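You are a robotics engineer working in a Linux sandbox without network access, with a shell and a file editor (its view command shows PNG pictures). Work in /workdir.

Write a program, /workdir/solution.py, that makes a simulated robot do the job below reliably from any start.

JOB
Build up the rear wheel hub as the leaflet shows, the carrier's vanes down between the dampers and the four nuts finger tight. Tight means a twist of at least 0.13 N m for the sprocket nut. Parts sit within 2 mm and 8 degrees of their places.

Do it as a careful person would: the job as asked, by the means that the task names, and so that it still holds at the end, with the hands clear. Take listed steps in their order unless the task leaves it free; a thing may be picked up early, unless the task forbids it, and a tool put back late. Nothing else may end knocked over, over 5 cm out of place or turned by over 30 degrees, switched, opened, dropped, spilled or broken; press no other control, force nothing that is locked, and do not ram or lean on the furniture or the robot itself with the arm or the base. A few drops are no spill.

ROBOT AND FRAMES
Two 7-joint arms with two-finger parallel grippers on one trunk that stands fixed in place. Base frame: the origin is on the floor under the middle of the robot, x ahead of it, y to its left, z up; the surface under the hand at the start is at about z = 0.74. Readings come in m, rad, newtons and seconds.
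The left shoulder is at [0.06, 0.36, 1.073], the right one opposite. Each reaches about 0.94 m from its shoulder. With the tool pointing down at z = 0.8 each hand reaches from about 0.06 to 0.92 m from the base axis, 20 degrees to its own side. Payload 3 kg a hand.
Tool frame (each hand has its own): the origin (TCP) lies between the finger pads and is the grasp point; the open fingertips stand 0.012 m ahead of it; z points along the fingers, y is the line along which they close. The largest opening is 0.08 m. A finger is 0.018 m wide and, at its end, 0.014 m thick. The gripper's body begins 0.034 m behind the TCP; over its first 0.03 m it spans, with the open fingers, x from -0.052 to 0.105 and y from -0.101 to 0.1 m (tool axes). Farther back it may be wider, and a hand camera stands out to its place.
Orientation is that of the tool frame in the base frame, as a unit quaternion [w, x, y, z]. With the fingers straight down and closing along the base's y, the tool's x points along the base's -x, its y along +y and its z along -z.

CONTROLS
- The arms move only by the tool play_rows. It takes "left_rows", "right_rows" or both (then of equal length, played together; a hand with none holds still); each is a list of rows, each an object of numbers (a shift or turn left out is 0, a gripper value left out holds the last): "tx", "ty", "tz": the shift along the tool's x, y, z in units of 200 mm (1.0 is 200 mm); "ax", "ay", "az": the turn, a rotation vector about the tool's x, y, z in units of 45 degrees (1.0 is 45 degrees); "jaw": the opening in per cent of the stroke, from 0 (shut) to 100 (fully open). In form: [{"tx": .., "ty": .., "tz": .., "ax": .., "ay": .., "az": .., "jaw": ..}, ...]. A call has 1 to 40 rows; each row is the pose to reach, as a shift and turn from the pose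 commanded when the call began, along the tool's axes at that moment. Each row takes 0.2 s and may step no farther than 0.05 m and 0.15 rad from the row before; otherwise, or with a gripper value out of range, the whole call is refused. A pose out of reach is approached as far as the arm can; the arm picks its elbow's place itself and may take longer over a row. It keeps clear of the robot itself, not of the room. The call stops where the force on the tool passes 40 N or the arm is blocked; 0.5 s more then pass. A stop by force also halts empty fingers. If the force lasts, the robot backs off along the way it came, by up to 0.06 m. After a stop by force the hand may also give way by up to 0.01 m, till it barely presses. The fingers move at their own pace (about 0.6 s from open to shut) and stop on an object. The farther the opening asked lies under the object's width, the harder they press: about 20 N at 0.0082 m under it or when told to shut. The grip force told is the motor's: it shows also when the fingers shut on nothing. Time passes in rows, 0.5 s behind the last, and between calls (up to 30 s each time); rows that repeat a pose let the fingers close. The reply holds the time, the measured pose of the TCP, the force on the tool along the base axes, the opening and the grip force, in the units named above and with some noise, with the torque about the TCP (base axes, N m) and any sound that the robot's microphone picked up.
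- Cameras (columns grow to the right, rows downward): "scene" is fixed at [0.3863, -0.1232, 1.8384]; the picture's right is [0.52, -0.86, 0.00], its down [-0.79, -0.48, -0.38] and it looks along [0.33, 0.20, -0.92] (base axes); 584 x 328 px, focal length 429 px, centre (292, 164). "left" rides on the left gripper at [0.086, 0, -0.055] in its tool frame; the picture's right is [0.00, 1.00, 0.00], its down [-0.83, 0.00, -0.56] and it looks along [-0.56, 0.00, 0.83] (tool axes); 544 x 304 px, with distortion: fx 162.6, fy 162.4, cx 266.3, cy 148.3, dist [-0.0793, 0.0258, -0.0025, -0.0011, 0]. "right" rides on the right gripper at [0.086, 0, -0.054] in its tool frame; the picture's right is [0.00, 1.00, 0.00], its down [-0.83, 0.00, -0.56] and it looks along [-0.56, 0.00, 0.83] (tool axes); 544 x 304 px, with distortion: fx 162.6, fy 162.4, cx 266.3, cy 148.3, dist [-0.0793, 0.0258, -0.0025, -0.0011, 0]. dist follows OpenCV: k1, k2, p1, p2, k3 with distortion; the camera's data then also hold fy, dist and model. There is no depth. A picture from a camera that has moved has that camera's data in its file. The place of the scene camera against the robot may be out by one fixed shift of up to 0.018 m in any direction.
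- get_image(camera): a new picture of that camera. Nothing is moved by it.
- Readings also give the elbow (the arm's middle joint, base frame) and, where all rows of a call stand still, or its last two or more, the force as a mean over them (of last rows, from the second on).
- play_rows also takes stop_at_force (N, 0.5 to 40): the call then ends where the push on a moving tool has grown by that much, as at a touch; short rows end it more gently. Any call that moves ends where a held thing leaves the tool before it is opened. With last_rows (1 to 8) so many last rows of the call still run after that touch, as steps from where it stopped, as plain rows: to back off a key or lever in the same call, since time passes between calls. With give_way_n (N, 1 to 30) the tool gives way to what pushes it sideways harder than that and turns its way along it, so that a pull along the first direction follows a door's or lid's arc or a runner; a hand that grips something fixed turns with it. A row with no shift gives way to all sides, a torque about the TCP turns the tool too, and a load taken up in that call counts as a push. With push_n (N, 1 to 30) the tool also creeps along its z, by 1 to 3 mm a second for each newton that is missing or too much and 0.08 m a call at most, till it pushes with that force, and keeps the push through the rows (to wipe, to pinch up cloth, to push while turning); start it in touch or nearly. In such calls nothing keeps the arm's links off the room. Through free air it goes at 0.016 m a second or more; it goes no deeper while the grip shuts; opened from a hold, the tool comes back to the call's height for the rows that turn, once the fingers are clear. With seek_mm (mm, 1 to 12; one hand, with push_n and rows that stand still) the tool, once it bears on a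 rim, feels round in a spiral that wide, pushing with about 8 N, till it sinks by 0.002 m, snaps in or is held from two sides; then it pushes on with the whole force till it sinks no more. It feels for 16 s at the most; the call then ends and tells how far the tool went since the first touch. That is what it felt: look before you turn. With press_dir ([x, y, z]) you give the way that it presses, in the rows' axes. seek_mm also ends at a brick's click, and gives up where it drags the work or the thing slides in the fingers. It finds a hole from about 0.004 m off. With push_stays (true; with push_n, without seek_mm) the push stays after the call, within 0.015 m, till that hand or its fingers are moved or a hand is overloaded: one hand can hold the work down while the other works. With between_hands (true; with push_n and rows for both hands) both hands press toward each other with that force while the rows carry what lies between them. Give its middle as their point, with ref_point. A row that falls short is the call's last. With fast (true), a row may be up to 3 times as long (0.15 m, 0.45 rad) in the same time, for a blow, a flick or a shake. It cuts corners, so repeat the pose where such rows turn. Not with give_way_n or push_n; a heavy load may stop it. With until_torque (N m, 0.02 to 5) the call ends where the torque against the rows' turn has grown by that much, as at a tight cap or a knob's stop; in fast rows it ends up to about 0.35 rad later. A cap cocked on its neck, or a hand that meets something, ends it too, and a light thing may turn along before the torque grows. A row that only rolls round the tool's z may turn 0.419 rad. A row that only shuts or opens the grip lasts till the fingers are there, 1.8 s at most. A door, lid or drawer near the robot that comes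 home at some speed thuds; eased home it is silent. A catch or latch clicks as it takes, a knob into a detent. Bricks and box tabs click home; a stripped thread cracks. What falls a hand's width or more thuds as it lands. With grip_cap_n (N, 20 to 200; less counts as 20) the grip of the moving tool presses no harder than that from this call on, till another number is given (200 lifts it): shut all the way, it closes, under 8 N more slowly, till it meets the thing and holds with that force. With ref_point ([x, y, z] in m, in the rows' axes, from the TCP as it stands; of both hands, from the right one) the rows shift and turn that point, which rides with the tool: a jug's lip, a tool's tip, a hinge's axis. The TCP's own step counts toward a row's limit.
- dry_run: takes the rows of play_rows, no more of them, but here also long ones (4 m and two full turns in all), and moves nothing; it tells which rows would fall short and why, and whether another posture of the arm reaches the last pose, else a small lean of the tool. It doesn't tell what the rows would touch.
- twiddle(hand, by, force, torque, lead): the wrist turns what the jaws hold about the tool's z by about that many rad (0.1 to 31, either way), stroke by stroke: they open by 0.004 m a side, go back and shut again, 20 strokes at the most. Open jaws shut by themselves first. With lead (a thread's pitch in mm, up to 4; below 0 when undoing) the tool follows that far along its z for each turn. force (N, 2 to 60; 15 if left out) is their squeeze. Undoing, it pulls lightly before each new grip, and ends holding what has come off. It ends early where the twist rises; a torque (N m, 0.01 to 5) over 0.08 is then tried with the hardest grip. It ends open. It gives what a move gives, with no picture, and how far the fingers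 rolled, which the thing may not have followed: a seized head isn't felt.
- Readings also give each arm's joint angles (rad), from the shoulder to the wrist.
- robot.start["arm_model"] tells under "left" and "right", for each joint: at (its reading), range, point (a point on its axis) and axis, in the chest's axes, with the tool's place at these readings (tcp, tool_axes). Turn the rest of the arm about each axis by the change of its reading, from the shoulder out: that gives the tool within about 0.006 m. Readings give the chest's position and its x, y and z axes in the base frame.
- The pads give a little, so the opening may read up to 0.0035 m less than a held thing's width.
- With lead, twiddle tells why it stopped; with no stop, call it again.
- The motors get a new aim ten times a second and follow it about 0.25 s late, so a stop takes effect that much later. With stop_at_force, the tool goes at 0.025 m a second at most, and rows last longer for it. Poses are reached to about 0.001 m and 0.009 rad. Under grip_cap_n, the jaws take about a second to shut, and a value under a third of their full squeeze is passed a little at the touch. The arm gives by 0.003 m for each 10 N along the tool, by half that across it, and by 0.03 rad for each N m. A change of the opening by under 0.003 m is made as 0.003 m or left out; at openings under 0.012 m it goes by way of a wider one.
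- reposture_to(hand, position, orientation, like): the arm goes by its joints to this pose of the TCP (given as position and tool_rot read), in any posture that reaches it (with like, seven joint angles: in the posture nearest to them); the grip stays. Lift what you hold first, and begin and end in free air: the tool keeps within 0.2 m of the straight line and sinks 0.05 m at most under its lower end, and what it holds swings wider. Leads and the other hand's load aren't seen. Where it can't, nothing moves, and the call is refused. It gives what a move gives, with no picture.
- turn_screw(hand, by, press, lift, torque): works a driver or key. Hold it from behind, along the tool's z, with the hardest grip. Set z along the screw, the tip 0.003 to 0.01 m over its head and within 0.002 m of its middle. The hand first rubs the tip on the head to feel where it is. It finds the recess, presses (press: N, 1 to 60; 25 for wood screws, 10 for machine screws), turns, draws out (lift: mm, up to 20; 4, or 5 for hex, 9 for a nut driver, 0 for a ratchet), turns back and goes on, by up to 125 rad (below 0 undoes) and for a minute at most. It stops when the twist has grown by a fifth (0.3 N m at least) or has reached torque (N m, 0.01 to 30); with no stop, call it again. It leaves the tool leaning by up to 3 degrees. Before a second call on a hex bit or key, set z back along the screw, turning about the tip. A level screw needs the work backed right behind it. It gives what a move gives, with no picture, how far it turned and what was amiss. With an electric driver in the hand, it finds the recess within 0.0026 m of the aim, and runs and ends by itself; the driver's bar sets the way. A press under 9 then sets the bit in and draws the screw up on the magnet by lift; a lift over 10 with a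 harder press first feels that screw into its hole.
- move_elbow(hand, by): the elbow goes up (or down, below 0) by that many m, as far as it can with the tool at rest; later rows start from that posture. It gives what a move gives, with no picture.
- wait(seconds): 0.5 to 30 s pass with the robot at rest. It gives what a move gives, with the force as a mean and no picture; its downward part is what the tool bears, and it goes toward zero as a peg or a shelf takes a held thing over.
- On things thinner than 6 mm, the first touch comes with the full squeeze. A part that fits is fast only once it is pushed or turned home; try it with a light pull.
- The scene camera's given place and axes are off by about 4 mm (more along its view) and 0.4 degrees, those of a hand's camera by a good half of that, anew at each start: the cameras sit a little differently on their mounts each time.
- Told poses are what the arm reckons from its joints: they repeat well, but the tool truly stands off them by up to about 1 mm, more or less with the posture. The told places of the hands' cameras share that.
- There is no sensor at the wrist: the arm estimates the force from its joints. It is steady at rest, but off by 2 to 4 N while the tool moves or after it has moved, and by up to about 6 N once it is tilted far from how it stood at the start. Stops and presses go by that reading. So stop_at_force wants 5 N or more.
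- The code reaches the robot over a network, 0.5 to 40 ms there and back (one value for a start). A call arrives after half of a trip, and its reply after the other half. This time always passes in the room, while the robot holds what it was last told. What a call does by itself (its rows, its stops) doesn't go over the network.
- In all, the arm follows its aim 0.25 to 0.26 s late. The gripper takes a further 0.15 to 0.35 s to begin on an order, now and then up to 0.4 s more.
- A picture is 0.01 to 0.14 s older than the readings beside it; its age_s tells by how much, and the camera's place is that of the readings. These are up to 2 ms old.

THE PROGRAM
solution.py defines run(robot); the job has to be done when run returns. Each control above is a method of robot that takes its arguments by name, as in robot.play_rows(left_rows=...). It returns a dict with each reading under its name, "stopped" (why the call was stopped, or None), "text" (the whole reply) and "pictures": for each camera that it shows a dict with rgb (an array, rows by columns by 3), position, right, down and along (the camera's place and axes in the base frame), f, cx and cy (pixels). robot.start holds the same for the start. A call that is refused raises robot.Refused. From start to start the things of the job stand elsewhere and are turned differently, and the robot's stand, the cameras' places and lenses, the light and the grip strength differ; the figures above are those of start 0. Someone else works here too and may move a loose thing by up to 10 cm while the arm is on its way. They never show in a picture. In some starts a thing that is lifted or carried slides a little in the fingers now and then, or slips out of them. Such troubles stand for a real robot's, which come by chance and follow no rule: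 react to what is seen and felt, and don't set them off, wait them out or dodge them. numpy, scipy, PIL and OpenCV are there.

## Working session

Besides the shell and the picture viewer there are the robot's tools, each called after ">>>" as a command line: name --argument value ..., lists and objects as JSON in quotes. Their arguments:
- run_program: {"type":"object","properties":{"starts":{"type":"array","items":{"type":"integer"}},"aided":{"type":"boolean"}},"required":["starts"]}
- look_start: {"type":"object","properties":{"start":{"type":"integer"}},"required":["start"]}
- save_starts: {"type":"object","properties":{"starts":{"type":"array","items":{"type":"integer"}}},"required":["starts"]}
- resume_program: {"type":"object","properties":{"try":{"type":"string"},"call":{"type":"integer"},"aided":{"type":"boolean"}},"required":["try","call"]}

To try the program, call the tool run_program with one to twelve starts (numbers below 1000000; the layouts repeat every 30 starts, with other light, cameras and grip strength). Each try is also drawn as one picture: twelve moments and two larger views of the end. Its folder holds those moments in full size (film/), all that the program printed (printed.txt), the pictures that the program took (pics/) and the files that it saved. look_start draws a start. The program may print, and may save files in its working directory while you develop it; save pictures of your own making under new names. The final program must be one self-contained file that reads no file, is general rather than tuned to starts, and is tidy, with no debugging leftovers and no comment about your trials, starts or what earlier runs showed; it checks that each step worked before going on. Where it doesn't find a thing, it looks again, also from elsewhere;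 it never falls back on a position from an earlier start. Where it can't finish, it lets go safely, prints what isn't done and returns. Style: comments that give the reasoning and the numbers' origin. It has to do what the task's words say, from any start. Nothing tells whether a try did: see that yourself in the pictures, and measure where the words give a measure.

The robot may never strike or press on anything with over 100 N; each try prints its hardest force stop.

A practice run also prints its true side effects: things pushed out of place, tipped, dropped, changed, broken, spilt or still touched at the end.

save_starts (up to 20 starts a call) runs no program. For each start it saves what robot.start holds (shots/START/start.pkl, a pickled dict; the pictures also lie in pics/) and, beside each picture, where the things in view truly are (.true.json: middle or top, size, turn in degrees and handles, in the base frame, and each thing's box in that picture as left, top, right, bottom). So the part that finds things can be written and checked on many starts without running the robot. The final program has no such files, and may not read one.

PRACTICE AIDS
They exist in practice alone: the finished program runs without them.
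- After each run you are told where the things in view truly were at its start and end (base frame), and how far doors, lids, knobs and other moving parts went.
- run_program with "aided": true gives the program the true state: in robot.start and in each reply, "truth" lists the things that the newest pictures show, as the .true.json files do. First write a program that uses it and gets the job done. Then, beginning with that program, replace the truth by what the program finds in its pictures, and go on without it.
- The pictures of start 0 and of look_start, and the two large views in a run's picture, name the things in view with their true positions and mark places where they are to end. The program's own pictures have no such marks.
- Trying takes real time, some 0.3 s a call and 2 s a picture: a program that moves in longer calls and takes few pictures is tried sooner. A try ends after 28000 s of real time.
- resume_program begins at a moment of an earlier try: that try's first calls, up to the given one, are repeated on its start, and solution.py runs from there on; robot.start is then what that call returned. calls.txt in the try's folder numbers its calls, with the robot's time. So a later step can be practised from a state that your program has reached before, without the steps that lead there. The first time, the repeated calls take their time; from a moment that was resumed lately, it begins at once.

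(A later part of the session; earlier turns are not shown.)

```bash
cd /workdir; wc -l src/*.py; cat build.sh; cat src/10_geom.py src/20_shapes.py
```

```text
   89 src/10_geom.py
  240 src/20_shapes.py
  286 src/30_vision.py
  180 src/40_arm.py
   95 src/50_grasp.py
  754 src/60_job.py
 1644 total
#!/bin/bash
# build.sh [exp file]: solution.py = src (+ dev helpers + experiment)
cd /workdir
if [ -z "$1" ]; then cat src/*.py > solution.py; else cat src/*.py exp/dev.py "$1" > solution.py; fi
python -m py_compile solution.py && wc -l solution.py
import copy
import math
from dataclasses import dataclass, replace

import cv2
import numpy as np
from scipy.ndimage import maximum_filter
from scipy.spatial.transform import Rotation

# All lengths are in mm and all angles in degrees; poses are 4 x 4 matrices.

UP = np.array([0.0, 0.0, 1.0])


# ---------------------------------------------------------------- poses

def shift(x=0.0, y=0.0, z=0.0):
    pose = np.eye(4)
    pose[:3, 3] = x, y, z
    return pose


def turn(x=0.0, y=0.0, z=0.0):
    """The pose that turns by this rotation vector."""
    pose = np.eye(4)
    pose[:3, :3] = Rotation.from_rotvec([x, y, z], degrees=True).as_matrix()
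    return pose


def upright(position, yaw=0.0):
    return shift(*position) @ turn(z=yaw)


def inverse(pose):
    return np.linalg.inv(pose)


def carry(pose, points):
    return np.asarray(points, float) @ pose[:3, :3].T + pose[:3, 3]


def rotation_vector(pose):
    return Rotation.from_matrix(pose[:3, :3]).as_rotvec(degrees=True)


def yaw_of(pose):
    return math.degrees(math.atan2(pose[1, 0] - pose[0, 1], pose[0, 0] + pose[1, 1]))


def lean_of(pose):
    return math.degrees(math.acos(np.clip(pose[2, 2], -1, 1)))


def levelled(pose, height=None):
    """The pose without its lean, and at this height if one is given."""
    return upright((*pose[:2, 3], pose[2, 3] if height is None else height), yaw_of(pose))


def at_least(pose, height):
    return shift(z=max(0.0, height - pose[2, 3])) @ pose


def nudged(pose, step):
    """The pose shifted by step[:3] and turned about its own origin by step[3:]."""
    out = turn(*step[3:]) @ pose
    out[:3, 3] = pose[:3, 3] + step[:3]
    return out


def difference(pose, other):
    """The step that nudges the other pose onto this one."""
    return np.r_[pose[:3, 3] - other[:3, 3], rotation_vector(pose @ inverse(other))]


def wrapped(angle, period=360.0):
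    return (angle + period / 2) % period - period / 2


def heading(angle):
    return np.array([math.cos(math.radians(angle)), math.sin(math.radians(angle)), 0.0])


def apart(a, b):
    """Level distance between two poses."""
    return float(np.linalg.norm(a[:2, 3] - b[:2, 3]))


def unit(v):
    return v / (np.linalg.norm(v, axis=-1, keepdims=True) + 1e-12)


# ---------------------------------------------------------------- shapes
# An edge is sampled as rows of (point, direction, normal of the face on its left, normal of
# the face on its right); it is looked for where just one of the two faces is turned to the
# camera. A solid is a convex body, as rows (normal, offset); it hides what lies behind it.

def edge(a, b, left=UP, right=-UP, step=2.0, trim=0.12):
    a, b = np.array(a, float), np.array(b, float)
    count = max(1, round(np.linalg.norm(b - a) / step))
    along = trim + (1 - 2 * trim) * (np.arange(count) + 0.5) / count
    rest = np.tile(np.r_[unit(b - a), left, right], (count, 1))
    return np.hstack([a + along[:, None] * (b - a), rest])


def circle(radius, count=32, centre=(0, 0), start=0.0):
    return np.array([radius * heading(start + 360 * i / count)[:2] + centre for i in range(count)])


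def spun(polygon, angle):
    return np.array(polygon, float) @ turn(z=angle)[:2, :2].T


def line(polygon, z, step=2.0):
    """A closed line on a face that looks up, seen from every side."""
    corners = [np.r_[p, z] for p in polygon]
    return np.vstack([edge(a, b, step=step) for a, b in zip(corners, corners[1:] + corners[:1])])


def ring(radius, z, centre=(0, 0), sense=1):
    """A circle; with sense 1 the part lies inside it, with -1 outside."""
    count = int(np.clip(radius * 3, 20, 150))
    inscribed = radius / math.cos(math.pi / count)
    return line(circle(inscribed, count, centre)[::sense], z, step=99)


def body(*levels, step=2.0):
    """Outline edges and solid of a body through (polygon, z) levels, from the bottom up."""
    corners = np.array([[np.r_[p, z] for p in polygon] for polygon, z in levels])
    ahead = np.roll(corners, -1, axis=1)
    walls = unit(np.cross((ahead - corners)[:-1], corners[1:] - corners[:-1]))
    count = corners.shape[1]
    faces = np.concatenate([[np.tile(-UP, (count, 1))], walls, [np.tile(UP, (count, 1))]])
    edges = []
    for k in range(len(levels)):
        for i in range(count):
            edges.append(edge(corners[k, i], ahead[k, i], faces[k + 1, i], faces[k, i], step))
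            if k:
                edges.append(edge(corners[k - 1, i], corners[k, i], faces[k, i - 1], faces[k, i], step))
    offsets = (walls * corners[:-1]).sum(-1, keepdims=True)
    solid = np.vstack([np.concatenate([walls, offsets], -1).reshape(-1, 4),
                       np.r_[UP, levels[-1][1]], np.r_[-UP, -levels[0][1]]])
    return np.vstack(edges), solid


def block(polygon, bottom, top):
    return body((polygon, bottom), (polygon, top), step=99)[1]


def box(x0, x1, y0, y1):
    return [(x0, y0), (x1, y0), (x1, y1), (x0, y1)]


def carry_edges(pose, edges):
    out = (edges.reshape(-1, 4, 3) @ pose[:3, :3].T).reshape(-1, 12)
    out[:, :3] += pose[:3, 3]
    return out


def carry_solid(pose, solid):
    normals = solid[:, :3] @ pose[:3, :3].T
    return np.column_stack([normals, solid[:, 3] + normals @ pose[:3, 3]])


def fourfold(edges):
    return np.vstack([carry_edges(turn(z=90 * k), np.vstack(edges)) for k in range(4)])


@dataclass(eq=False)
class Mark:
    """What gives a part away from afar: circles of these radii (negative: the part lies outside
    the circle), blurred by so much, at this level under its top, and in this tone."""
    sure: float             # the share of its edges that has to be found there; most look-alikes stay under it
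    radii: tuple
    blur: float
    level: float = 0.0
    tone: tuple = None


@dataclass(eq=False)
class Shape:
    """What a part looks like. Its origin lies on its axis, in its top face."""
    name: str
    edges: np.ndarray
    solids: list
    radius: float
    tops: tuple             # its top over the table: as it is laid out, or lying on a tray or on the table
    mark: Mark
    sure: float             # the share of its edges that has to be found from near by
    tone: tuple = None      # the mix of colours in which it outshines all around it; None for bare metal
    period: float = 0       # the turn after which it looks the same; 0 if it is round
    hue: object = None      # a test of the colours of its middle, of its top and of what lies around it
    posts: tuple = None     # upright cylinders (x, y, radius, top) that enclose it, where one of its radius won't do

    @property
    def large(self):
        """Whether it covers the hub's face."""
        return self.radius > 60

    @property
    def depth(self):
        return self.tops[-1]

    @property
    def steepest(self):
        """How far it may come to lean; a flat part doesn't stay on its edge."""
        return 45 if self.depth < self.radius / 2 else 90

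    def middle(self, pose):
        return carry(pose, (0, 0, -self.depth / 2))

    def foot(self, pose):
        """The point under its middle, as low as the part reaches."""
        lean = math.radians(lean_of(pose))
        return self.middle(pose) - UP * (self.depth / 2 * abs(math.cos(lean)) + self.radius * math.sin(lean))

    def overlaps(self, pose, solids):
        """Whether much of it would lie inside these solids, as told by a ring between its bore and its rim."""
        core = carry(pose, np.c_[circle(0.65 * self.radius), np.full(32, -min(self.depth / 2, 6))])
        return sum((core @ solid[:, :3].T < solid[:, 3] - 2).all(1).mean() for solid in solids) > 0.15

    def solids_at(self, pose):
        return [carry_solid(pose, solid) for solid in self.solids]

    def posts_at(self, pose):
        return [np.insert(carry(pose, (x, y, top)), 2, radius) for x, y, radius, top in self.posts or [(0, 0, self.radius, 0)]]


DARK, GOLD, RED, BLUE = (-0.33, -0.34, -0.33), (0.6, 0.3, -0.9), (0.8, -0.8, 0), (-0.7, 0, 0.7)

# The measures below were taken from hand-camera pictures of the parts from many sides.
HUB_HEIGHT = 67.0   # its top face over the table
AXLE_TOP = 61.0     # over the hub's top face


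def hub_shape(inner=29.7, outer=58.4, rib=2.3, rim=66.5, flange=74.6, ledge=15.0, low=9.0, floor=14.6, bore=17.5, seat=6.9):
    """Eight pockets between two octagons, parted by four tall ribs (along x and y) and four low ones.

    The square foot lies along the tall ribs, and tells them from the low ones at a glance.
    """
    cos, sin = math.cos(math.pi / 8), math.sin(math.pi / 8)
    quarter = []
    for side in (1, -1):
        for z in (0, -floor):
            ends = [((wall - rib * sin) / cos, side * rib, z) for wall in (inner, outer)]
            quarter.append(edge(*ends))
            for wall, end in zip((inner, outer), ends):
                quarter.append(edge(end, wall / cos * heading(45 * side) + z * UP))
        for z in (-low, -floor):
            quarter.append(carry_edges(turn(z=45), edge((34, side * rib, z), (58, side * rib, z))))
    foot, plate = body((box(-80, 80, -80, 80), -HUB_HEIGHT), (box(-80, 80, -80, 80), 10 - HUB_HEIGHT), step=2.5)
    edges = [fourfold(quarter), ring(bore, 0), ring(bore, -seat), ring(rim, 0), ring(flange, -ledge), foot]
    solids = [block(circle(flange), -23, -max(ledge, floor)), block(circle(9, 12), -15, AXLE_TOP), plate]
    for k in range(8):
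        outside = [r * heading(a)[:2] for r, a in ((outer / cos, 0), (rim, 0), (rim, 22.5), (rim, 45), (outer / cos, 45))]
        inside = [r * heading(a)[:2] for r, a in ((bore, 0), (inner / cos, 0), (inner / cos, 45), (bore, 45))]
        solids += [block(spun(outside, 45 * k), -15, 0), block(spun(inside, 45 * k), -15, 0),
                   block(spun(box(30, 64, -rib, rib), 45 * k), -15, -low * (k % 2))]
    return Shape('hub', np.vstack(edges), solids, flange, (HUB_HEIGHT,), Mark(0.42, (rim, bore), 1.5), 0.42, period=90,
                 posts=((0, 0, 8, AXLE_TOP), (0, 0, rim, 0), (0, 0, flange, -ledge)))


def damper_shape(length=27.6, narrow=16.0, wide=39.1, wall=22.4, bevel=2.3, inset=1.7):
    """A wedge with its wide side toward +x, chamfered at the top and a little at the foot."""
    def wedge(less):
        x, near, far = length / 2 - less, narrow / 2 - 0.67 * less, wide / 2 - 1.5 * less
        return [(-x, -near), (x, -far), (x, far), (-x, near)]
    edges, solid = body((wedge(0), -wall), (wedge(0), -bevel), (wedge(inset), 0))
    return Shape('damper', edges, [solid], 22.0, (28, 24), Mark(0.75, (21,), 5, 12, DARK), 0.6, DARK, 360,
                 lambda middle, top, around: middle.sum() < 0.5 * around.sum())


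def nut_shape(flats=16.9, height=10.9, bore=5.05):
    """17 mm across the flats, which face +y and -y."""
    hexagon = circle(flats / 2 / math.cos(math.pi / 6), 6)
    edges, solid = body((hexagon, -height), (hexagon, 0))
    return Shape('nut', np.vstack([edges, ring(bore, 0)]), [solid], 9.8, (15, 11), Mark(0.6, (10,), 2, 5, DARK), 0.6,
                 period=60, hue=lambda middle, top, around: middle.sum() < 0.35 * around.sum())


def washer_shape(radius=10.7, bore=5.45):
    return Shape('washer', np.vstack([ring(radius, 0), ring(bore, 0)]), [block(circle(11), -2.5, 0)], 11.0, (15, 6.5, 2.5),
                 Mark(0.42, (radius, bore), 0.8), 0.55, hue=lambda middle, top, around: 0.45 < middle.sum() / around.sum() < 1.3)


def bearing_shape(outer=14.8, inner=9.95):
    """The races mirror what is around them; only the red seal has dependable edges."""
    edges = np.vstack([ring(outer, 0), ring(inner, 0, sense=-1)])
    return Shape('bearing', edges, [block(circle(17.5), -14, 0)], 17.5, (18, 14), Mark(0.55, (outer, -inner), 1, 0, RED), 0.55, RED)


def collar_shape(radius=12.7, height=14.0, bore=7.6, bevel=0.8):
    wall, end = circle(radius), circle(radius - bevel)
    edges, solid = body((end, -height), (wall, bevel - height), (wall, -bevel), (end, 0), step=2.6)
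    return Shape('collar', np.vstack([edges, ring(bore, 0, sense=-1)]), [solid], 13.0, (18, 14), Mark(0.6, (radius,), 2, 5, BLUE), 0.45,
                 hue=lambda middle, top, around: top[2] > 1.5 * top[0] + 10)


def carrier_shape(disc=66.1, boss=20.0, rise=19.1, bore=7.9, stud=4.8, reach=54.15, tall=20.7):
    """Its origin lies in the top of the disc; the studs stand along x and y, the vanes between."""
    edges = [ring(disc, 0), ring(boss, 0), ring(boss, rise), ring(bore, rise)]
    solids = [block(circle(disc, 60), -8, 0)]
    posts = [(boss, rise, (0, 0))] + [(stud, tall, reach * heading(90 * k)[:2]) for k in range(4)]
    for radius, height, centre in posts:
        outline, solid = body((circle(radius, 24, centre), 0), (circle(radius, 24, centre), height))
        edges.append(outline[abs(outline[:, 5]) > 0.5])
        solids.append(solid)
    edges += [ring(stud, tall, centre) for _, _, centre in posts[1:]]
    return Shape('carrier', np.vstack(edges), solids, 67.0, (28, 24), Mark(0.5, (disc,), 1.5), 0.45, period=90,
                 posts=((0, 0, disc, 0), *((*centre, radius, height) for radius, height, centre in posts)))


def sprocket_shape(spoke=13.65, inner=31.1, outer=65.7, hole=5.05, reach=54.1, bore=20.4):
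    """Four spokes along x and y, each with a stud hole, and four windows between them.

    The walls of these openings are gold too, so only those rims count that hide their wall.
    """
    def rim(corners):
        corners = [np.r_[p, 0] for p in corners]
        return np.vstack([edge(a, b, UP, np.cross(unit(b - a), UP)) for a, b in zip(corners, corners[1:] + corners[:1])])
    near, far = (math.degrees(math.asin(spoke / r)) for r in (inner, outer))
    window = [inner * heading(a)[:2] for a in np.linspace(near, 90 - near, 7)]
    window += [outer * heading(a)[:2] for a in np.linspace(90 - far, far, 30)]
    edges = [fourfold([rim(window), rim(circle(hole, 20, (reach, 0))[::-1])]), rim(circle(bore, 60)[::-1])]
    solids = [block(outline, -6, 0) for outline in (circle(inner), box(-70, 70, -spoke, spoke), box(-spoke, spoke, -70, 70))]
    return Shape('sprocket', np.vstack(edges), solids, 84.5, (30, 10, 6), Mark(0.5, (-bore, 80), 2.5, 0, GOLD), 0.4, GOLD, 90)


HUB, DAMPER, NUT, WASHER = hub_shape(), damper_shape(), nut_shape(), washer_shape()
BEARING, COLLAR, CARRIER, SPROCKET = bearing_shape(), collar_shape(), carrier_shape(), sprocket_shape()
```

```bash
cd /workdir; cat src/30_vision.py
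```

```text
# ---------------------------------------------------------------- pictures

BENCH = 550, 960    # from the table's front edge to the foot of the leaflet, which shows the parts too
HAND_ROWS = 18      # the last rows of a hand camera's picture show the hand's own body
EDGE_FULL = 12.0    # grey levels per pixel from which an edge counts in full
EDGE_FAINT = 3.0    # ... and under which it is taken for grain


class View:
    """One picture of a hand camera, with the camera's pose and the solids that the hand puts in the way."""

    def __init__(self, picture, pose, blinds):
        self.pose, self.blinds = pose, blinds
        self.lens = picture['f'], picture['fy'], picture['cx'], picture['cy']
        self.distortion = picture['dist']
        self.image = cv2.GaussianBlur(picture['rgb'].astype(np.float32), (0, 0), 0.5)
        self.accounted = np.zeros(self.image.shape[:2], np.uint8)

    def seen_from(self, frame):
        """The same picture, with everything told in another frame."""
        view = copy.copy(self)
        view.pose, view.blinds = inverse(frame) @ self.pose, [carry_solid(inverse(frame), solid) for solid in self.blinds]
        return view

    def without(self, things):
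        """The same picture, in which the edges of these things (shape, pose) are accounted for."""
        view, solids = copy.copy(self), [solid for shape, pose in things for solid in shape.solids_at(pose)]
        view.accounted = self.accounted.copy()
        for shape, pose in things:
            points, inward = self.edges_of(shape, pose, solids)
            ends = self.project(points)[:, None] + inward[:, None, ::-1] * [(2.5, -2.5), (-2.5, 2.5)]
            cv2.polylines(view.accounted, list(np.int32(np.rint(ends))), False, 1, 3)
        return view

    def project(self, points):
        local = (points - self.pose[:3, 3]) @ self.pose[:3, :3]
        depth = np.maximum(local[..., 2], 1e-3)
        x, y = local[..., 0] / depth, local[..., 1] / depth
        k1, k2, p1, p2, k3 = self.distortion
        r2 = np.minimum(x * x + y * y, 6)   # the polynomial folds back beyond the picture's corners
        gain = 1 + r2 * (k1 + r2 * (k2 + r2 * k3))
        fx, fy, cx, cy = self.lens
        return np.stack([cx + fx * (x * gain + 2 * p1 * x * y + p2 * (r2 + 2 * x * x)),
                         cy + fy * (y * gain + p1 * (r2 + 2 * y * y) + 2 * p2 * x * y)], -1)

    def shows(self, pixels):
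        height, width = self.image.shape[:2]
        return ((pixels > 3) & (pixels < (width - 4, height - HAND_ROWS))).all(-1)

    def novel(self, pixels):
        """Which of a 2-d array of pixels may tell of something new."""
        return self.shows(pixels) & (cv2.remap(self.accounted, np.float32(pixels), None, cv2.INTER_NEAREST) == 0)

    def sample(self, pixels, tone=None):
        """Colours (or the one tone) at a 2-d array of pixels."""
        pixels = np.clip(pixels, -9, 9999).astype(np.float32)
        colours = cv2.remap(self.image, pixels[..., 0], pixels[..., 1], cv2.INTER_CUBIC, borderMode=cv2.BORDER_REPLICATE)
        return colours if tone is None else colours @ np.float32(tone)[:, None]

    def hidden(self, points, solids):
        """Which points have a solid between them and the camera. Solids are shrunk so as not to hide their own edges."""
        out = np.zeros(len(points), bool)
        sight = self.pose[:3, 3] - points
        for solid in [*solids, *self.blinds]:
            rate = sight @ solid[:, :3].T
            at = (solid[:, 3] - 0.4 - points @ solid[:, :3].T) / np.where(rate == 0, 1e-9, rate)
            out |= np.where(rate < 0, at, 0).max(1).clip(0) < np.where(rate >= 0, at, 1).min(1).clip(max=1)
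        return out

    def edges_of(self, shape, pose, others=()):
        """Points of the shape's visible edges, and there the picture's direction into the part."""
        edges = carry_edges(pose, shape.edges)
        sight = self.pose[:3, 3] - edges[:, :3]
        left, right = (sight * edges[:, 6:9]).sum(1), (sight * edges[:, 9:]).sum(1)
        keep = (left * right <= 0) & self.shows(self.project(edges[:, :3]))
        keep[keep] = ~self.hidden(edges[keep, :3], [*shape.solids_at(pose), *others])
        points = edges[keep, :3]
        along = unit(self.project(points + 0.1 * edges[keep, 3:6]) - self.project(points))
        return points, np.sign(left[keep, None]) * along[:, ::-1] * (1, -1)

    def slope(self, profiles, tone):
        """Edge strength along profiles of colours that were sampled half a pixel apart."""
        rise = profiles[:, 2:] - profiles[:, :-2]
        return np.linalg.norm(rise, axis=-1) / math.sqrt(3) if tone is None else rise[..., 0]

    def nearest_edges(self, points, inward, tone, reach):
        """For each point, how many pixels inward the picture has an edge, how strong it is, and whether it runs the right way."""
        steps = np.arange(-int(2 * reach) - 2, int(2 * reach) + 3) / 2
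        pixels = self.project(points)[:, None] + steps[:, None] * inward[:, None]
        along = 0.7 * inward[:, None, ::-1] * (1, -1)
        profiles = np.stack([self.sample(pixels + k * along, tone) for k in (-1, 0, 1)])
        slope = self.slope(profiles.mean(0), tone)
        before, here, after, steps = slope[:, :-2], slope[:, 1:-1], slope[:, 2:], steps[2:-2]
        merit = ((here >= before) & (here > after)) * np.sqrt(here.clip(0)) * np.exp(-0.8 * (steps / reach) ** 2)
        best = np.arange(len(points)), merit.argmax(1)
        bend = np.minimum(before[best] - 2 * here[best] + after[best], -1e-6)
        between = np.clip(0.25 * (before[best] - after[best]) / bend, -0.25, 0.25)
        lengthwise = np.sqrt((((profiles[2] - profiles[0])[:, 2:-2][best] / 1.4) ** 2).mean(-1))
        return steps[best[1]] + between, here[best] * (merit[best] > 0), lengthwise < 0.45 * here[best]


def edge_equations(view, shape, pose, others, reach):
    """Weighted equations 'motion of the points x gradient = offset found' for one view of a shape."""
    points, inward = view.edges_of(shape, pose, others)
    if not len(points):
        return points, points, np.zeros(0), np.zeros(0, bool)
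    offset, strength, straight = view.nearest_edges(points, inward, shape.tone, reach)
    pixels = view.project(points)
    gradient = np.stack([((view.project(points + 0.1 * axis) - pixels) * inward).sum(1) * 10 for axis in np.eye(3)], 1)
    clear = strength > EDGE_FAINT
    weight = np.sqrt(clear * np.minimum(strength / EDGE_FULL, 1) / (1 + (offset / (0.25 + 0.2 * reach)) ** 2))
    weight /= 0.7       # pixels; neighbouring points err together, so each counts for less than its own scatter
    return points, gradient * weight[:, None], offset * weight, clear & straight & (abs(offset) < 0.7)


def motion_rows(points, gradient, about):
    return np.hstack([gradient, np.radians(np.cross(points - about, gradient))])


def refine(shape, pose, views, slack, others=(), reaches=(3, 2.5, 2, 2, 1.5, 1.5, 1.2, 1.2)):
    """Fits the shape's edges to the pictures. Returns the pose and the share of its edges that were found.

    slack: how far it may plausibly lie from the given pose (x, y, z, and about x, y, z).
    """
    expected, stiffness = pose, np.diag(1 / np.array(slack, float) ** 2)
    for reach in reaches:
        normal, pull, found = stiffness.copy(), stiffness @ difference(expected, pose), []
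        for view in views:
            points, gradient, offset, hits = edge_equations(view, shape, pose, others, reach)
            rows = motion_rows(points, gradient, pose[:3, 3])
            normal += rows.T @ rows
            pull += rows.T @ offset
            found.append(hits)
        pose = nudged(pose, np.linalg.solve(normal, pull))
    found = np.concatenate(found)
    return pose, found.sum() / max(len(found), 20)


def search(shape, poses, views, span, others=()):
    """The best of these poses, each also shifted in the level by up to span."""
    distance = min(np.linalg.norm(view.pose[:3, 3] - poses[0][:3, 3]) for view in views)
    pitch = max(1.3 * distance / views[0].lens[0], span / 25)      # a little over a pixel
    steps = np.arange(-int(span / pitch), int(span / pitch) + 1) * pitch
    shifts = np.array([(x, y, 0) for x in steps for y in steps])
    best, best_score = poses[0], -1.0
    for pose in poses:
        score, count = np.zeros(len(shifts)), 0
        for view in views:
            points, inward = view.edges_of(shape, pose, others)
            every = 1 + len(points) // 200
            points, inward = points[::every], inward[::every]
            if len(points):
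                pixels = view.project(points + shifts[:, None])
                sides = [view.sample(pixels + k * inward, shape.tone).reshape(pixels[..., 0].size, -1) for k in (-0.7, 0, 0.7)]
                slope = view.slope(np.stack(sides, 1), shape.tone).reshape(pixels.shape[:2])
                score += np.tanh(slope / (2 * EDGE_FULL)).sum(1)
                count += len(points)
        score /= max(count, 20)
        if score.max() > best_score:
            best, best_score = shift(*shifts[score.argmax()]) @ pose, score.max()
    return best


def turned(shape, pose, steps=None):
    """The pose, turned by so many steps either way (or all round); a step moves the part's rim by a few pixels."""
    step = min(15.0, 200 / shape.radius)
    angles = np.arange(0, shape.period, step) - shape.period / 2 if steps is None else step * np.arange(-steps, steps + 1)
    return [pose @ turn(z=angle) for angle in angles] if shape.period else [pose]


def match(shape, poses, views, span, slack, others=()):
    """The best fit of a part that lies about like one of these poses, and the share of its edges that were found."""
    return refine(shape, search(shape, poses, views, span, others), views, slack, others)


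def identify(shape, *how):
    """That fit, or None if the pictures don't show such a part."""
    pose, share = match(shape, *how)
    return pose if share >= shape.sure else None


def mark_scores(mark, view, grid, others=()):
    """How well the picture shows the mark at each point of a level grid.

    The picture is laid flat on the grid, where the mark is the same circles everywhere.
    """
    pixels, pitch = view.project(grid), math.dist(grid[0, 0], grid[0, 1])
    shown = view.novel(pixels) & ~view.hidden(grid.reshape(-1, 3), others).reshape(grid.shape[:2])
    along_x, along_y = np.gradient(view.sample(pixels, mark.tone), axis=(0, 1))
    slope = along_x + 1j * along_y
    # Steep slopes all count alike. On metal a slope is squared, which drops its sign.
    power = 2 if mark.tone is None else 1
    field = shown * (slope ** power).mean(-1) / ((abs(slope) ** power).mean(-1) + 16)
    half = int((max(map(abs, mark.radii)) + 3 * mark.blur) / pitch)
    steps = np.arange(-half, half + 1) * pitch
    at = steps[:, None] + 1j * steps
    kernel = sum(np.exp(-0.5 * ((abs(at) - abs(r)) / mark.blur) ** 2) * (-np.sign(r) * np.exp(1j * np.angle(at))) ** power / abs(r)
                 for r in mark.radii)
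    kernel /= abs(kernel).sum()
    return sum(cv2.filter2D(np.float32(part(field)), -1, np.float32(part(kernel)), borderType=cv2.BORDER_CONSTANT)
               for part in (np.real, np.imag))


def peaks(grid, scores, window, least):
    """The points over the bench at which the scores peak, the highest first."""
    best = (scores == maximum_filter(scores, window)) & (scores > least) & (grid[..., 0] > BENCH[0] - 30) & (grid[..., 0] < BENCH[1])
    return grid[best][np.argsort(-scores[best])]


def sightings(shape, view, top, pitch=1.25):
    """Places where the picture may show the part standing with its top at this height."""
    xs, ys = np.arange(BENCH[0] - 70, BENCH[1] + 70, pitch), view.pose[1, 3] + np.arange(-330, 330, pitch)
    grid = np.stack(np.meshgrid(xs, ys, top - shape.mark.level, indexing='ij'), -1)[:, :, 0]
    return peaks(grid, mark_scores(shape.mark, view, grid), 13, 0.07) + shape.mark.level * UP


def has_hue(shape, pose, view):
    rings = [np.c_[circle(radius), np.zeros(32)] for radius in (2.0, 0.8 * shape.radius, 2 * shape.radius)]
    return shape.hue is None or shape.hue(*np.median(view.sample(view.project(carry(pose, rings))), axis=1).clip(1))


def find(shape, view, top, count, allowed, yaw=0.0, others=()):
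    """Up to count such parts in the picture, at the places that are allowed, as (pose, share of edges found)."""
    found = []
    for position in [p for p in sightings(shape, view, top) if allowed(p)][:2 * count + 3]:
        if len(found) < count and all(math.dist(position[:2], pose[:2, 3]) > shape.radius for pose, _ in found):
            span = 3 + min(shape.radius, 24) / 4
            pose, share = match(shape, turned(shape, upright(position, yaw)), [view], span, (5, 5, 2, 0.3, 0.3, 10), others)
            if share >= shape.mark.sure and has_hue(shape, pose, view):
                found.append((levelled(pose), share))
    return found


def leads(shape, views, around, heights, others):
    """Places about this one where the pictures agree that such a part may have its middle, however it lies."""
    blur = max(shape.mark.blur, shape.radius / 8)
    steps = np.arange(-100 - shape.radius, 100 + shape.radius, min(blur, 3))
    grid = np.stack(np.meshgrid(around[0] + steps, around[1] + steps, np.arange(*heights, 3.0), indexing='ij'), -1)
    mark = replace(shape.mark, blur=blur)
    scores = [sum(mark_scores(mark, view, layer, others) for view in views) / len(views) for layer in np.moveaxis(grid, 2, 0)]
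    return peaks(grid, np.stack(scores, -1), 7, 0.02)


def attitudes(shape):
    """Turns, 30 degrees apart or less, into all the ways in which a part may lie. Small parts look the same upside down."""
    return [turn(z=toward) @ turn(y=lean) @ turn(z=spin) for lean in np.linspace(0, shape.steepest, 4)
            for toward in np.linspace(0, 360, 1 + round(11 * math.sin(math.radians(lean * 90 / shape.steepest))), endpoint=False)
            for spin in np.arange(0, shape.period or 1, 15 if shape.large else 30)]


def roughly(shape, pose, views):
    """How much the part would stand out along its outline, shifted to where it does so most; and that pose."""
    steps = np.linspace(-1, 1, 5) * min(shape.radius / 2, 11)
    shifts = np.stack(np.meshgrid(steps, steps, steps), -1).reshape(-1, 3)
    score, count = np.zeros(len(shifts)), 0
    for view in views:
        points, inward = view.edges_of(shape, pose)
        every = 1 + len(points) // 40
        if len(points):
            moves = view.project(pose[:3, 3] + shifts) - view.project(pose[:3, 3])
            pixels, across = view.project(points[::every]) + moves[:, None], inward[::every] * min(shape.radius / 6, 5)
            rise = view.sample(pixels + across, shape.tone) - view.sample(pixels - across, shape.tone)
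            slope = abs(rise).mean(-1) if shape.tone is None else rise[..., 0]
            score += (np.tanh(slope / (2 * EDGE_FULL)) * view.novel(pixels)).sum(1)
            count += len(across)
    return score.max() / max(count, 40), shift(*shifts[score.argmax()]) @ pose


def match_tumbled(shape, middle, views, others, guesses=()):
    """The best fit of a part that lies anyhow with its middle about there, and the share of its edges that were found."""
    def in_sight(pose):
        """A few edges match anywhere, so a pose counts for less if much of it would be hidden."""
        whole = len(views) * max(len(view.edges_of(shape, pose)[0]) for view in views)
        return min(1.0, sum(len(view.edges_of(shape, pose, others)[0]) for view in views) / (0.8 * whole + 1))

    starts = [roughly(shape, shift(*middle) @ attitude @ shift(z=shape.depth / 2), views) for attitude in attitudes(shape)]
    poses = [pose for _, pose in sorted(starts, key=lambda start: -start[0]) if not shape.overlaps(pose, others)]
    slack, reaches = (8, 8, 8, 30, 30, 30), (7, 6, 5, 4, 3, 2.5, 2, 1.5, 1.2, 1.2)
    fits = [refine(shape, pose, views, slack, others, reaches) for pose in poses[:10]]
    fits += [refine(shape, pose, views, slack, others) for pose in guesses]
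    fits = [(pose if lean_of(pose) < 90 else pose @ shift(z=-shape.depth) @ turn(x=180), share) for pose, share in fits]
    fits = [(pose, share * in_sight(pose)) for pose, share in fits
            if lean_of(pose) < shape.steepest + 15 and not shape.overlaps(pose, others)]
    return max(fits, key=lambda fit: fit[1], default=(starts[0][1], 0.0))
```

```bash
cd /workdir; cat src/40_arm.py src/50_grasp.py
```

```text
# ---------------------------------------------------------------- arms

DOWN = np.diag([-1.0, 1.0, -1.0, 1.0])      # fingers down, closing along y, camera on the robot's side
TIP = 12.0          # the fingertips stand this far ahead of the TCP
STROKE = 80.0
TABLE = 740.0       # as the task tells it; each arm then feels for it


def tool_at(position, yaw, tilt=0.0):
    """A tool pose. The tilt is about the closing line and swings the fingers away from the camera's side."""
    return upright(position, yaw) @ turn(y=-tilt) @ DOWN


def tool_yaw(pose):
    return math.degrees(math.atan2(-pose[0, 1], pose[1, 1]))


class Arm:
    """One arm with its gripper and its camera."""

    def __init__(self, robot, side):
        self.robot, self.side = robot, side
        self.sign = 1 if side == 'left' else -1
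        self.shoulder = np.array([60.0, 360.0 * self.sign, 1073.0])
        self.read(robot.start)
        self.aim, self.aim_doubt = self.tool.copy(), 1.0
        self.told_mount = inverse(self.tool) @ self.camera_pose(robot.start['pictures'][side])
        self.mount = self.told_mount.copy()
        self.table = TABLE      # the table's height as this arm reckons it
        self.parked = False

    def read(self, reply):
        value = lambda name: np.array(reply[f'{self.side}_{name}'], float)
        self.tool = shift(*1000 * value('position'))
        self.tool[:3, :3] = Rotation.from_quat(np.roll(value('tool_rot'), -1)).as_matrix()
        self.force, self.opening = value('force'), 1000 * float(value('opening'))
        self.joints = np.degrees(value('joint angles'))
        self.reply = reply

    @staticmethod
    def camera_pose(picture):
        pose = shift(*1000 * np.array(picture['position']))
        axes = np.column_stack([picture['right'], picture['down'], picture['along']])
        pose[:3, :3] = Rotation.from_matrix(axes).as_matrix()
        return pose

    def look(self):
        picture = self.robot.get_image(camera=self.side)['pictures'][self.side]
        tool = self.camera_pose(picture) @ inverse(self.told_mount)     # its axes are told more finely than the tool's
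        tool[:3, 3] = self.tool[:3, 3]
        half = self.opening / 2
        fingers = [block(box(-11, 11, half - 2, half + 30), -40, TIP + 1), block(box(-11, 11, -half - 30, 2 - half), -40, TIP + 1)]
        view = View(picture, tool @ self.mount, [carry_solid(tool, finger) for finger in fingers])
        view.tool = tool
        return view

    def bearing_to(self, position):
        return math.degrees(math.atan2(position[1] - self.shoulder[1], position[0] - self.shoulder[0]))

    def roll(self, pose):
        """How far the last joint would be from the middle of its range (which spans 164 degrees either way)."""
        return wrapped(tool_yaw(pose) - self.bearing_to(pose[:3, 3]) + 45 * self.sign)

    def stretch(self, pose):
        """Distance from shoulder to wrist, which lies 207 behind the TCP and 88 to the side. The arm is straight at 719."""
        arm = pose[:3, 3] - 207 * pose[:3, 2] - self.shoulder
        along = arm @ pose[:3, 2]
        return math.hypot(along, math.sqrt(arm @ arm - along ** 2) - 88)

    def within_reach(self, pose, stretch=700):
        """The pose, drawn toward the shoulder if it lies too far out."""
        while self.stretch(pose) > stretch:
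            pose = shift(*-2 * heading(self.bearing_to(pose[:3, 3]))) @ pose
        return pose

    def play(self, poses, jaw=None, **options):
        """One call through these poses. Returns why it was stopped, or None."""
        rows = []
        for pose in poses:
            step = inverse(self.aim) @ pose
            row = dict(zip(('tx', 'ty', 'tz', 'ax', 'ay', 'az'), map(float, [*step[:3, 3] / 200, *rotation_vector(step) / 45])))
            rows.append(row if jaw is None else {**row, 'jaw': float(np.clip(100 * jaw / STROKE, 0, 100))})
        self.read(self.robot.play_rows(**{self.side + '_rows': rows}, **options))
        self.aim_doubt += (0.003 * np.linalg.norm(poses[-1][:3, 3] - self.aim[:3, 3])) ** 2 + 0.01
        self.aim = poses[-1].copy()
        if self.reply['stopped'] or 'push_n' in options or 'give_way_n' in options:
            self.lose_aim()
        return self.reply['stopped']

    def lose_aim(self):
        """After a stop or a press the commanded pose lies off the measured one by what the arm gives."""
        along = self.tool[:3, 2]
        self.aim, self.aim_doubt = shift(*0.5 * along * max(0.0, -self.force @ along)) @ self.tool, 2.0

    def correct_aim(self):
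        """Rows count from the commanded pose, which isn't told. In free air the tool stands within
        about 0.5 of it, so the reading corrects the running estimate."""
        miss = difference(self.tool, self.aim)
        gain = 1.0 if np.linalg.norm(miss[:3]) > 5 else self.aim_doubt / (self.aim_doubt + 0.25)
        self.aim, self.aim_doubt = nudged(self.aim, gain * miss), self.aim_doubt * (1 - gain)

    def path(self, start, target, pace):
        """Poses on the straight way to the target, with the wrist turning the way round that its range allows."""
        first, last = tool_yaw(start), tool_yaw(target)
        spin = wrapped(last - first)
        if abs(spin) > 20:
            whole = self.roll(target) - self.roll(start) + self.bearing_to(target[:3, 3]) - self.bearing_to(start[:3, 3])
            spin += 360 * round((whole - spin) / 360)
        leaning = turn(z=-first) @ start
        swing = rotation_vector(turn(z=-last) @ target @ inverse(leaning))
        way = target[:3, 3] - start[:3, 3]
        count = max(1, math.ceil(np.linalg.norm(way) / pace), math.ceil(math.hypot(spin, *swing) / 8))
        poses = []
        for share in np.arange(1, count + 1) / count:
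            poses.append(turn(z=first + share * spin) @ turn(*share * swing) @ leaning)
            poses[-1][:3, 3] = start[:3, 3] + share * way
        # A leaning hand swings its wrist outward as it turns.
        farthest = max(708, self.stretch(start), self.stretch(target)) + 1
        return [self.within_reach(pose, farthest) for pose in poses]

    def go(self, *targets, pace=32.0, rest=1, jaw=None, free=True, **options):
        """Moves through the targets, at pace mm a row. free: nothing is touched at the end."""
        poses = [self.aim]
        for target in targets:
            poses += self.path(poses[-1], target, pace)
        poses = poses[1:] + [poses[-1]] * rest
        while poses:
            count = 1      # a rotation vector tells turns of under 180 degrees only
            while count < min(40, len(poses)) and np.linalg.norm(rotation_vector(inverse(self.aim) @ poses[count])) < 165:
                count += 1
            stopped = self.play(poses[:count], jaw, **options)
            if stopped:
                return stopped
            poses = poses[count:]
        if free and rest:
            self.correct_aim()
        return None

    def home_in(self, target, within=0.3, tries=5):
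        """The joints move in steps of about a millimetre at the tool, so it takes some tries to stand right on a pose."""
        for _ in range(tries):
            miss = difference(target, self.tool)
            if np.linalg.norm(miss[:2]) < within and abs(miss[2]) < 1 and np.linalg.norm(miss[3:]) < 0.5:
                return
            self.go(nudged(self.aim, miss), rest=0)

    def set_jaw(self, opening, **options):
        return self.play([self.aim], opening, **options)

    def press(self, force, seconds, **options):
        """Creeps along the fingers till the tool pushes with this force."""
        return self.play([self.aim] * round(seconds / 0.2), push_n=force, **options)


def fit_mount(arm, views, hub):
    """Finds how the camera truly sits on the hand, from views of the hub all round.

    Each view alone puts the hub somewhere else; the mount is what makes them agree.
    Returns the hub's pose, or None if it isn't there in all of them.
    """
    normal = np.diag(1 / np.array([20, 20, 20, 1, 1, 10, 2, 2, 2, 0.3, 0.3, 0.3]) ** 2)
    pull = np.zeros(12)
    for view in views:
        poses = [shift(z=z) @ pose for z in range(-12, 13, 4) for pose in turned(HUB, hub, 1)]
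        seen = identify(HUB, poses, [view], 12, (10, 10, 10, 0.5, 0.5, 10))
        if seen is None:
            return None
        points, gradient, offset, _ = edge_equations(view, HUB, seen, (), 1.2)
        part = motion_rows(points, gradient, seen[:3, 3])
        camera = -motion_rows(points, gradient, view.pose[:3, 3]) @ np.kron(np.eye(2), view.tool[:3, :3])
        rows = np.hstack([part, camera])
        normal += rows.T @ rows
        pull += rows.T @ (offset + part @ difference(seen, hub))
    step = np.linalg.solve(normal, pull)
    arm.mount = nudged(arm.mount, step[6:])
    for view in views:
        view.pose = view.tool @ arm.mount
    return nudged(hub, step[:6])


# ---------------------------------------------------------------- grips

@dataclass(eq=False)
class Handling:
    """How a part is held and put in its seat. Heights count from where it is when seated."""
    grips: list         # (position, yaw) of the tool on the part, and the opening that this grip reads
    wide: float         # the opening with which the fingers go round it
    entry: float        # under this height it may meet the axle, a stud or its neighbours
    release: float      # it is let go here, where it is well guided and the hand is still clear
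    probe: tuple        # the opening with which the fingertips then feel it, and how far over its top
    tilt: float = 35.0  # how far the hand may lean while it seats it
    spare: float = 3.5  # the grip still holds when the fingertips come to rest this much higher
    nearer: float = 0.0  # it goes in most readily this far on the camera's side of where the seat is seen

    def grasps(self):
        """Poses of the tool on the part, each with its opening and with what is against it."""
        return [(tool_at(position, yaw, lean), width, 0.0) for position, yaw, width in self.grips for lean in np.arange(-self.tilt, self.tilt + 1, 5)]

    def rough_grasps(self, shape, pose):
        """The same for a part that lies anyhow. The fingers close on a level line, and square the part as they do."""
        lines = [((x, y, max(z - TIP, -shape.depth / 2)), heading(yaw + 90), width) for (x, y, z), yaw, width in self.grips]
        lines += [((0, 0, -shape.depth / 2), side * UP, shape.depth) for side in (1, -1)]
        outline = carry(pose, np.vstack([shape.edges[:, :3], shape.edges[:, :3] * (1, 1, -1) - shape.depth * UP]))
        grasps = []
        for tips, across, width in lines:
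            tips, (x, y, z) = carry(pose, tips), pose[:3, :3] @ across
            skew, yaw = math.degrees(math.asin(min(abs(z), 1))), math.degrees(math.atan2(-x, y))
            if not shape.large:     # the fingers go round all of it
                reach = (outline - tips) @ heading(yaw + 90)
                tips, width = tips + heading(yaw + 90) * (reach.max() + reach.min()) / 2, max(width, np.ptp(reach))
            if skew < (12 if shape.large else 35):
                grasps += [(inverse(pose) @ tool_at(tips, yaw, lean) @ shift(z=-TIP - short), width, skew / 3 + short)
                           for lean in range(-50, 41, 10) for short in (0, 5, 10)]
        return grasps


def all_round(height, width, step=15, start=0):
    return [((0, 0, height), yaw, width) for yaw in range(start, 360, step)]


HANDLING = {
    # The palm would meet the axle before the bearing is down, and the fingertips can't reach it there.
    BEARING: Handling(all_round(3, 34.3), 48, 68, 18, None, spare=6.5),
    # One pad lies on a slanting side and the other on the wide end's corner, so the wedge can't squirt out.
    # The grip by its ends is of no use next to the axle, but serves to move it aside.
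    DAMPER: Handling([((6.9, -2.9 * side, 6), 22.5 * side + flip, 34.3) for side in (1, -1) for flip in (0, 180)]
                     + all_round(6, 27, 180, 90), 48, 24.5, 9, (0, 0), tilt=15, nearer=0.7),
    # These two are taken by the boss and through the windows, between the studs.
    CARRIER: Handling(all_round(15, 38.6, 90, 45), 58, 68.5, 0, (20, 20), tilt=10),
    SPROCKET: Handling(all_round(3, 59.7, 90, 45), 78, 44.5, 3, (48, 0), tilt=15),
    WASHER: Handling(all_round(7, 21.1), 38, 15, 5.8, (14, 0), tilt=25),
    # A nut is screwed on by the wrist, so it has to sit square in the hand. It goes 3 onto the stud's plain tip.
    NUT: Handling(all_round(3.5, 16.5, 60), 33, 12.5, 9.2, (12.5, 0), tilt=0),
    COLLAR: Handling(all_round(3, 25.3), 40, 23.5, 10, (18, 0), spare=6.5),
}


def hand_outline(opening):
    """Points on the fingers, the palm and the camera, in the tool's frame."""
    fingers = [(x, side * (opening / 2 + y), z) for x in (-9, 0, 9) for side in (1, -1)
               for y, z in ((0, TIP), (14, TIP), (19, -12), (26, -34))]
    palm = [(x, y, z) for x, z in ((-32, -60), (-22, -34), (0, -34), (22, -34), (32, -60)) for y in range(-100, 101, 10)]
    bulge = [(x, y, -45) for x in (-42, -52) for y in range(-30, 31, 10)]
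    camera = [(x, y, -33 if x < 70 else -40) for x in range(35, 106, 10) for y in range(-24, 25, 8)]
    return np.array(fingers + palm + bulge + camera, float)


def clearance(points, posts, table):
    """The least room between these points and upright cylinders (x, y, radius, top) or the leaflet."""
    posts = np.array(posts, float).reshape(-1, 4)
    beside = np.linalg.norm(points[:, None, :2] - posts[:, :2], axis=-1) - posts[:, 2]
    from_posts = np.maximum(beside, points[:, 2:] - posts[:, 3]).min(initial=math.inf)
    from_leaflet = (BENCH[1] + 10 + 0.2 * (points[:, 2] - table) - points[:, 0]).min()      # it leans back
    return min(from_posts, from_leaflet)


def strain(arm, tool, opening, posts):
    """How awkward a pose of the hand is; infinite where it can't be had."""
    if abs(arm.roll(tool)) > 150 or arm.stretch(tool) > 712:
        return math.inf
    points = carry(tool, hand_outline(opening))
    # The trays' rims stand 17 high. The fingers feel their own way past them; the hand's body should keep over them.
    room, height = clearance(points, posts, arm.table), points[24:, 2].min() - arm.table
    if room < 0 or height < 4:
        return math.inf
    askew = abs(wrapped(tool_yaw(tool) - arm.bearing_to(tool[:3, 3])))
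    cramped = max(0.0, 8 - room, 25 - height) + 20 * (height < 17)
    return askew / 90 + lean_of(tool @ DOWN) / 5 + max(0.0, arm.stretch(tool) - 695) / 3 + cramped


def alike(shape, pose):
    """All poses in which the part would sit in the same way."""
    return [pose @ turn(z=angle) for angle in np.arange(0, 360, shape.period or 15)]
```

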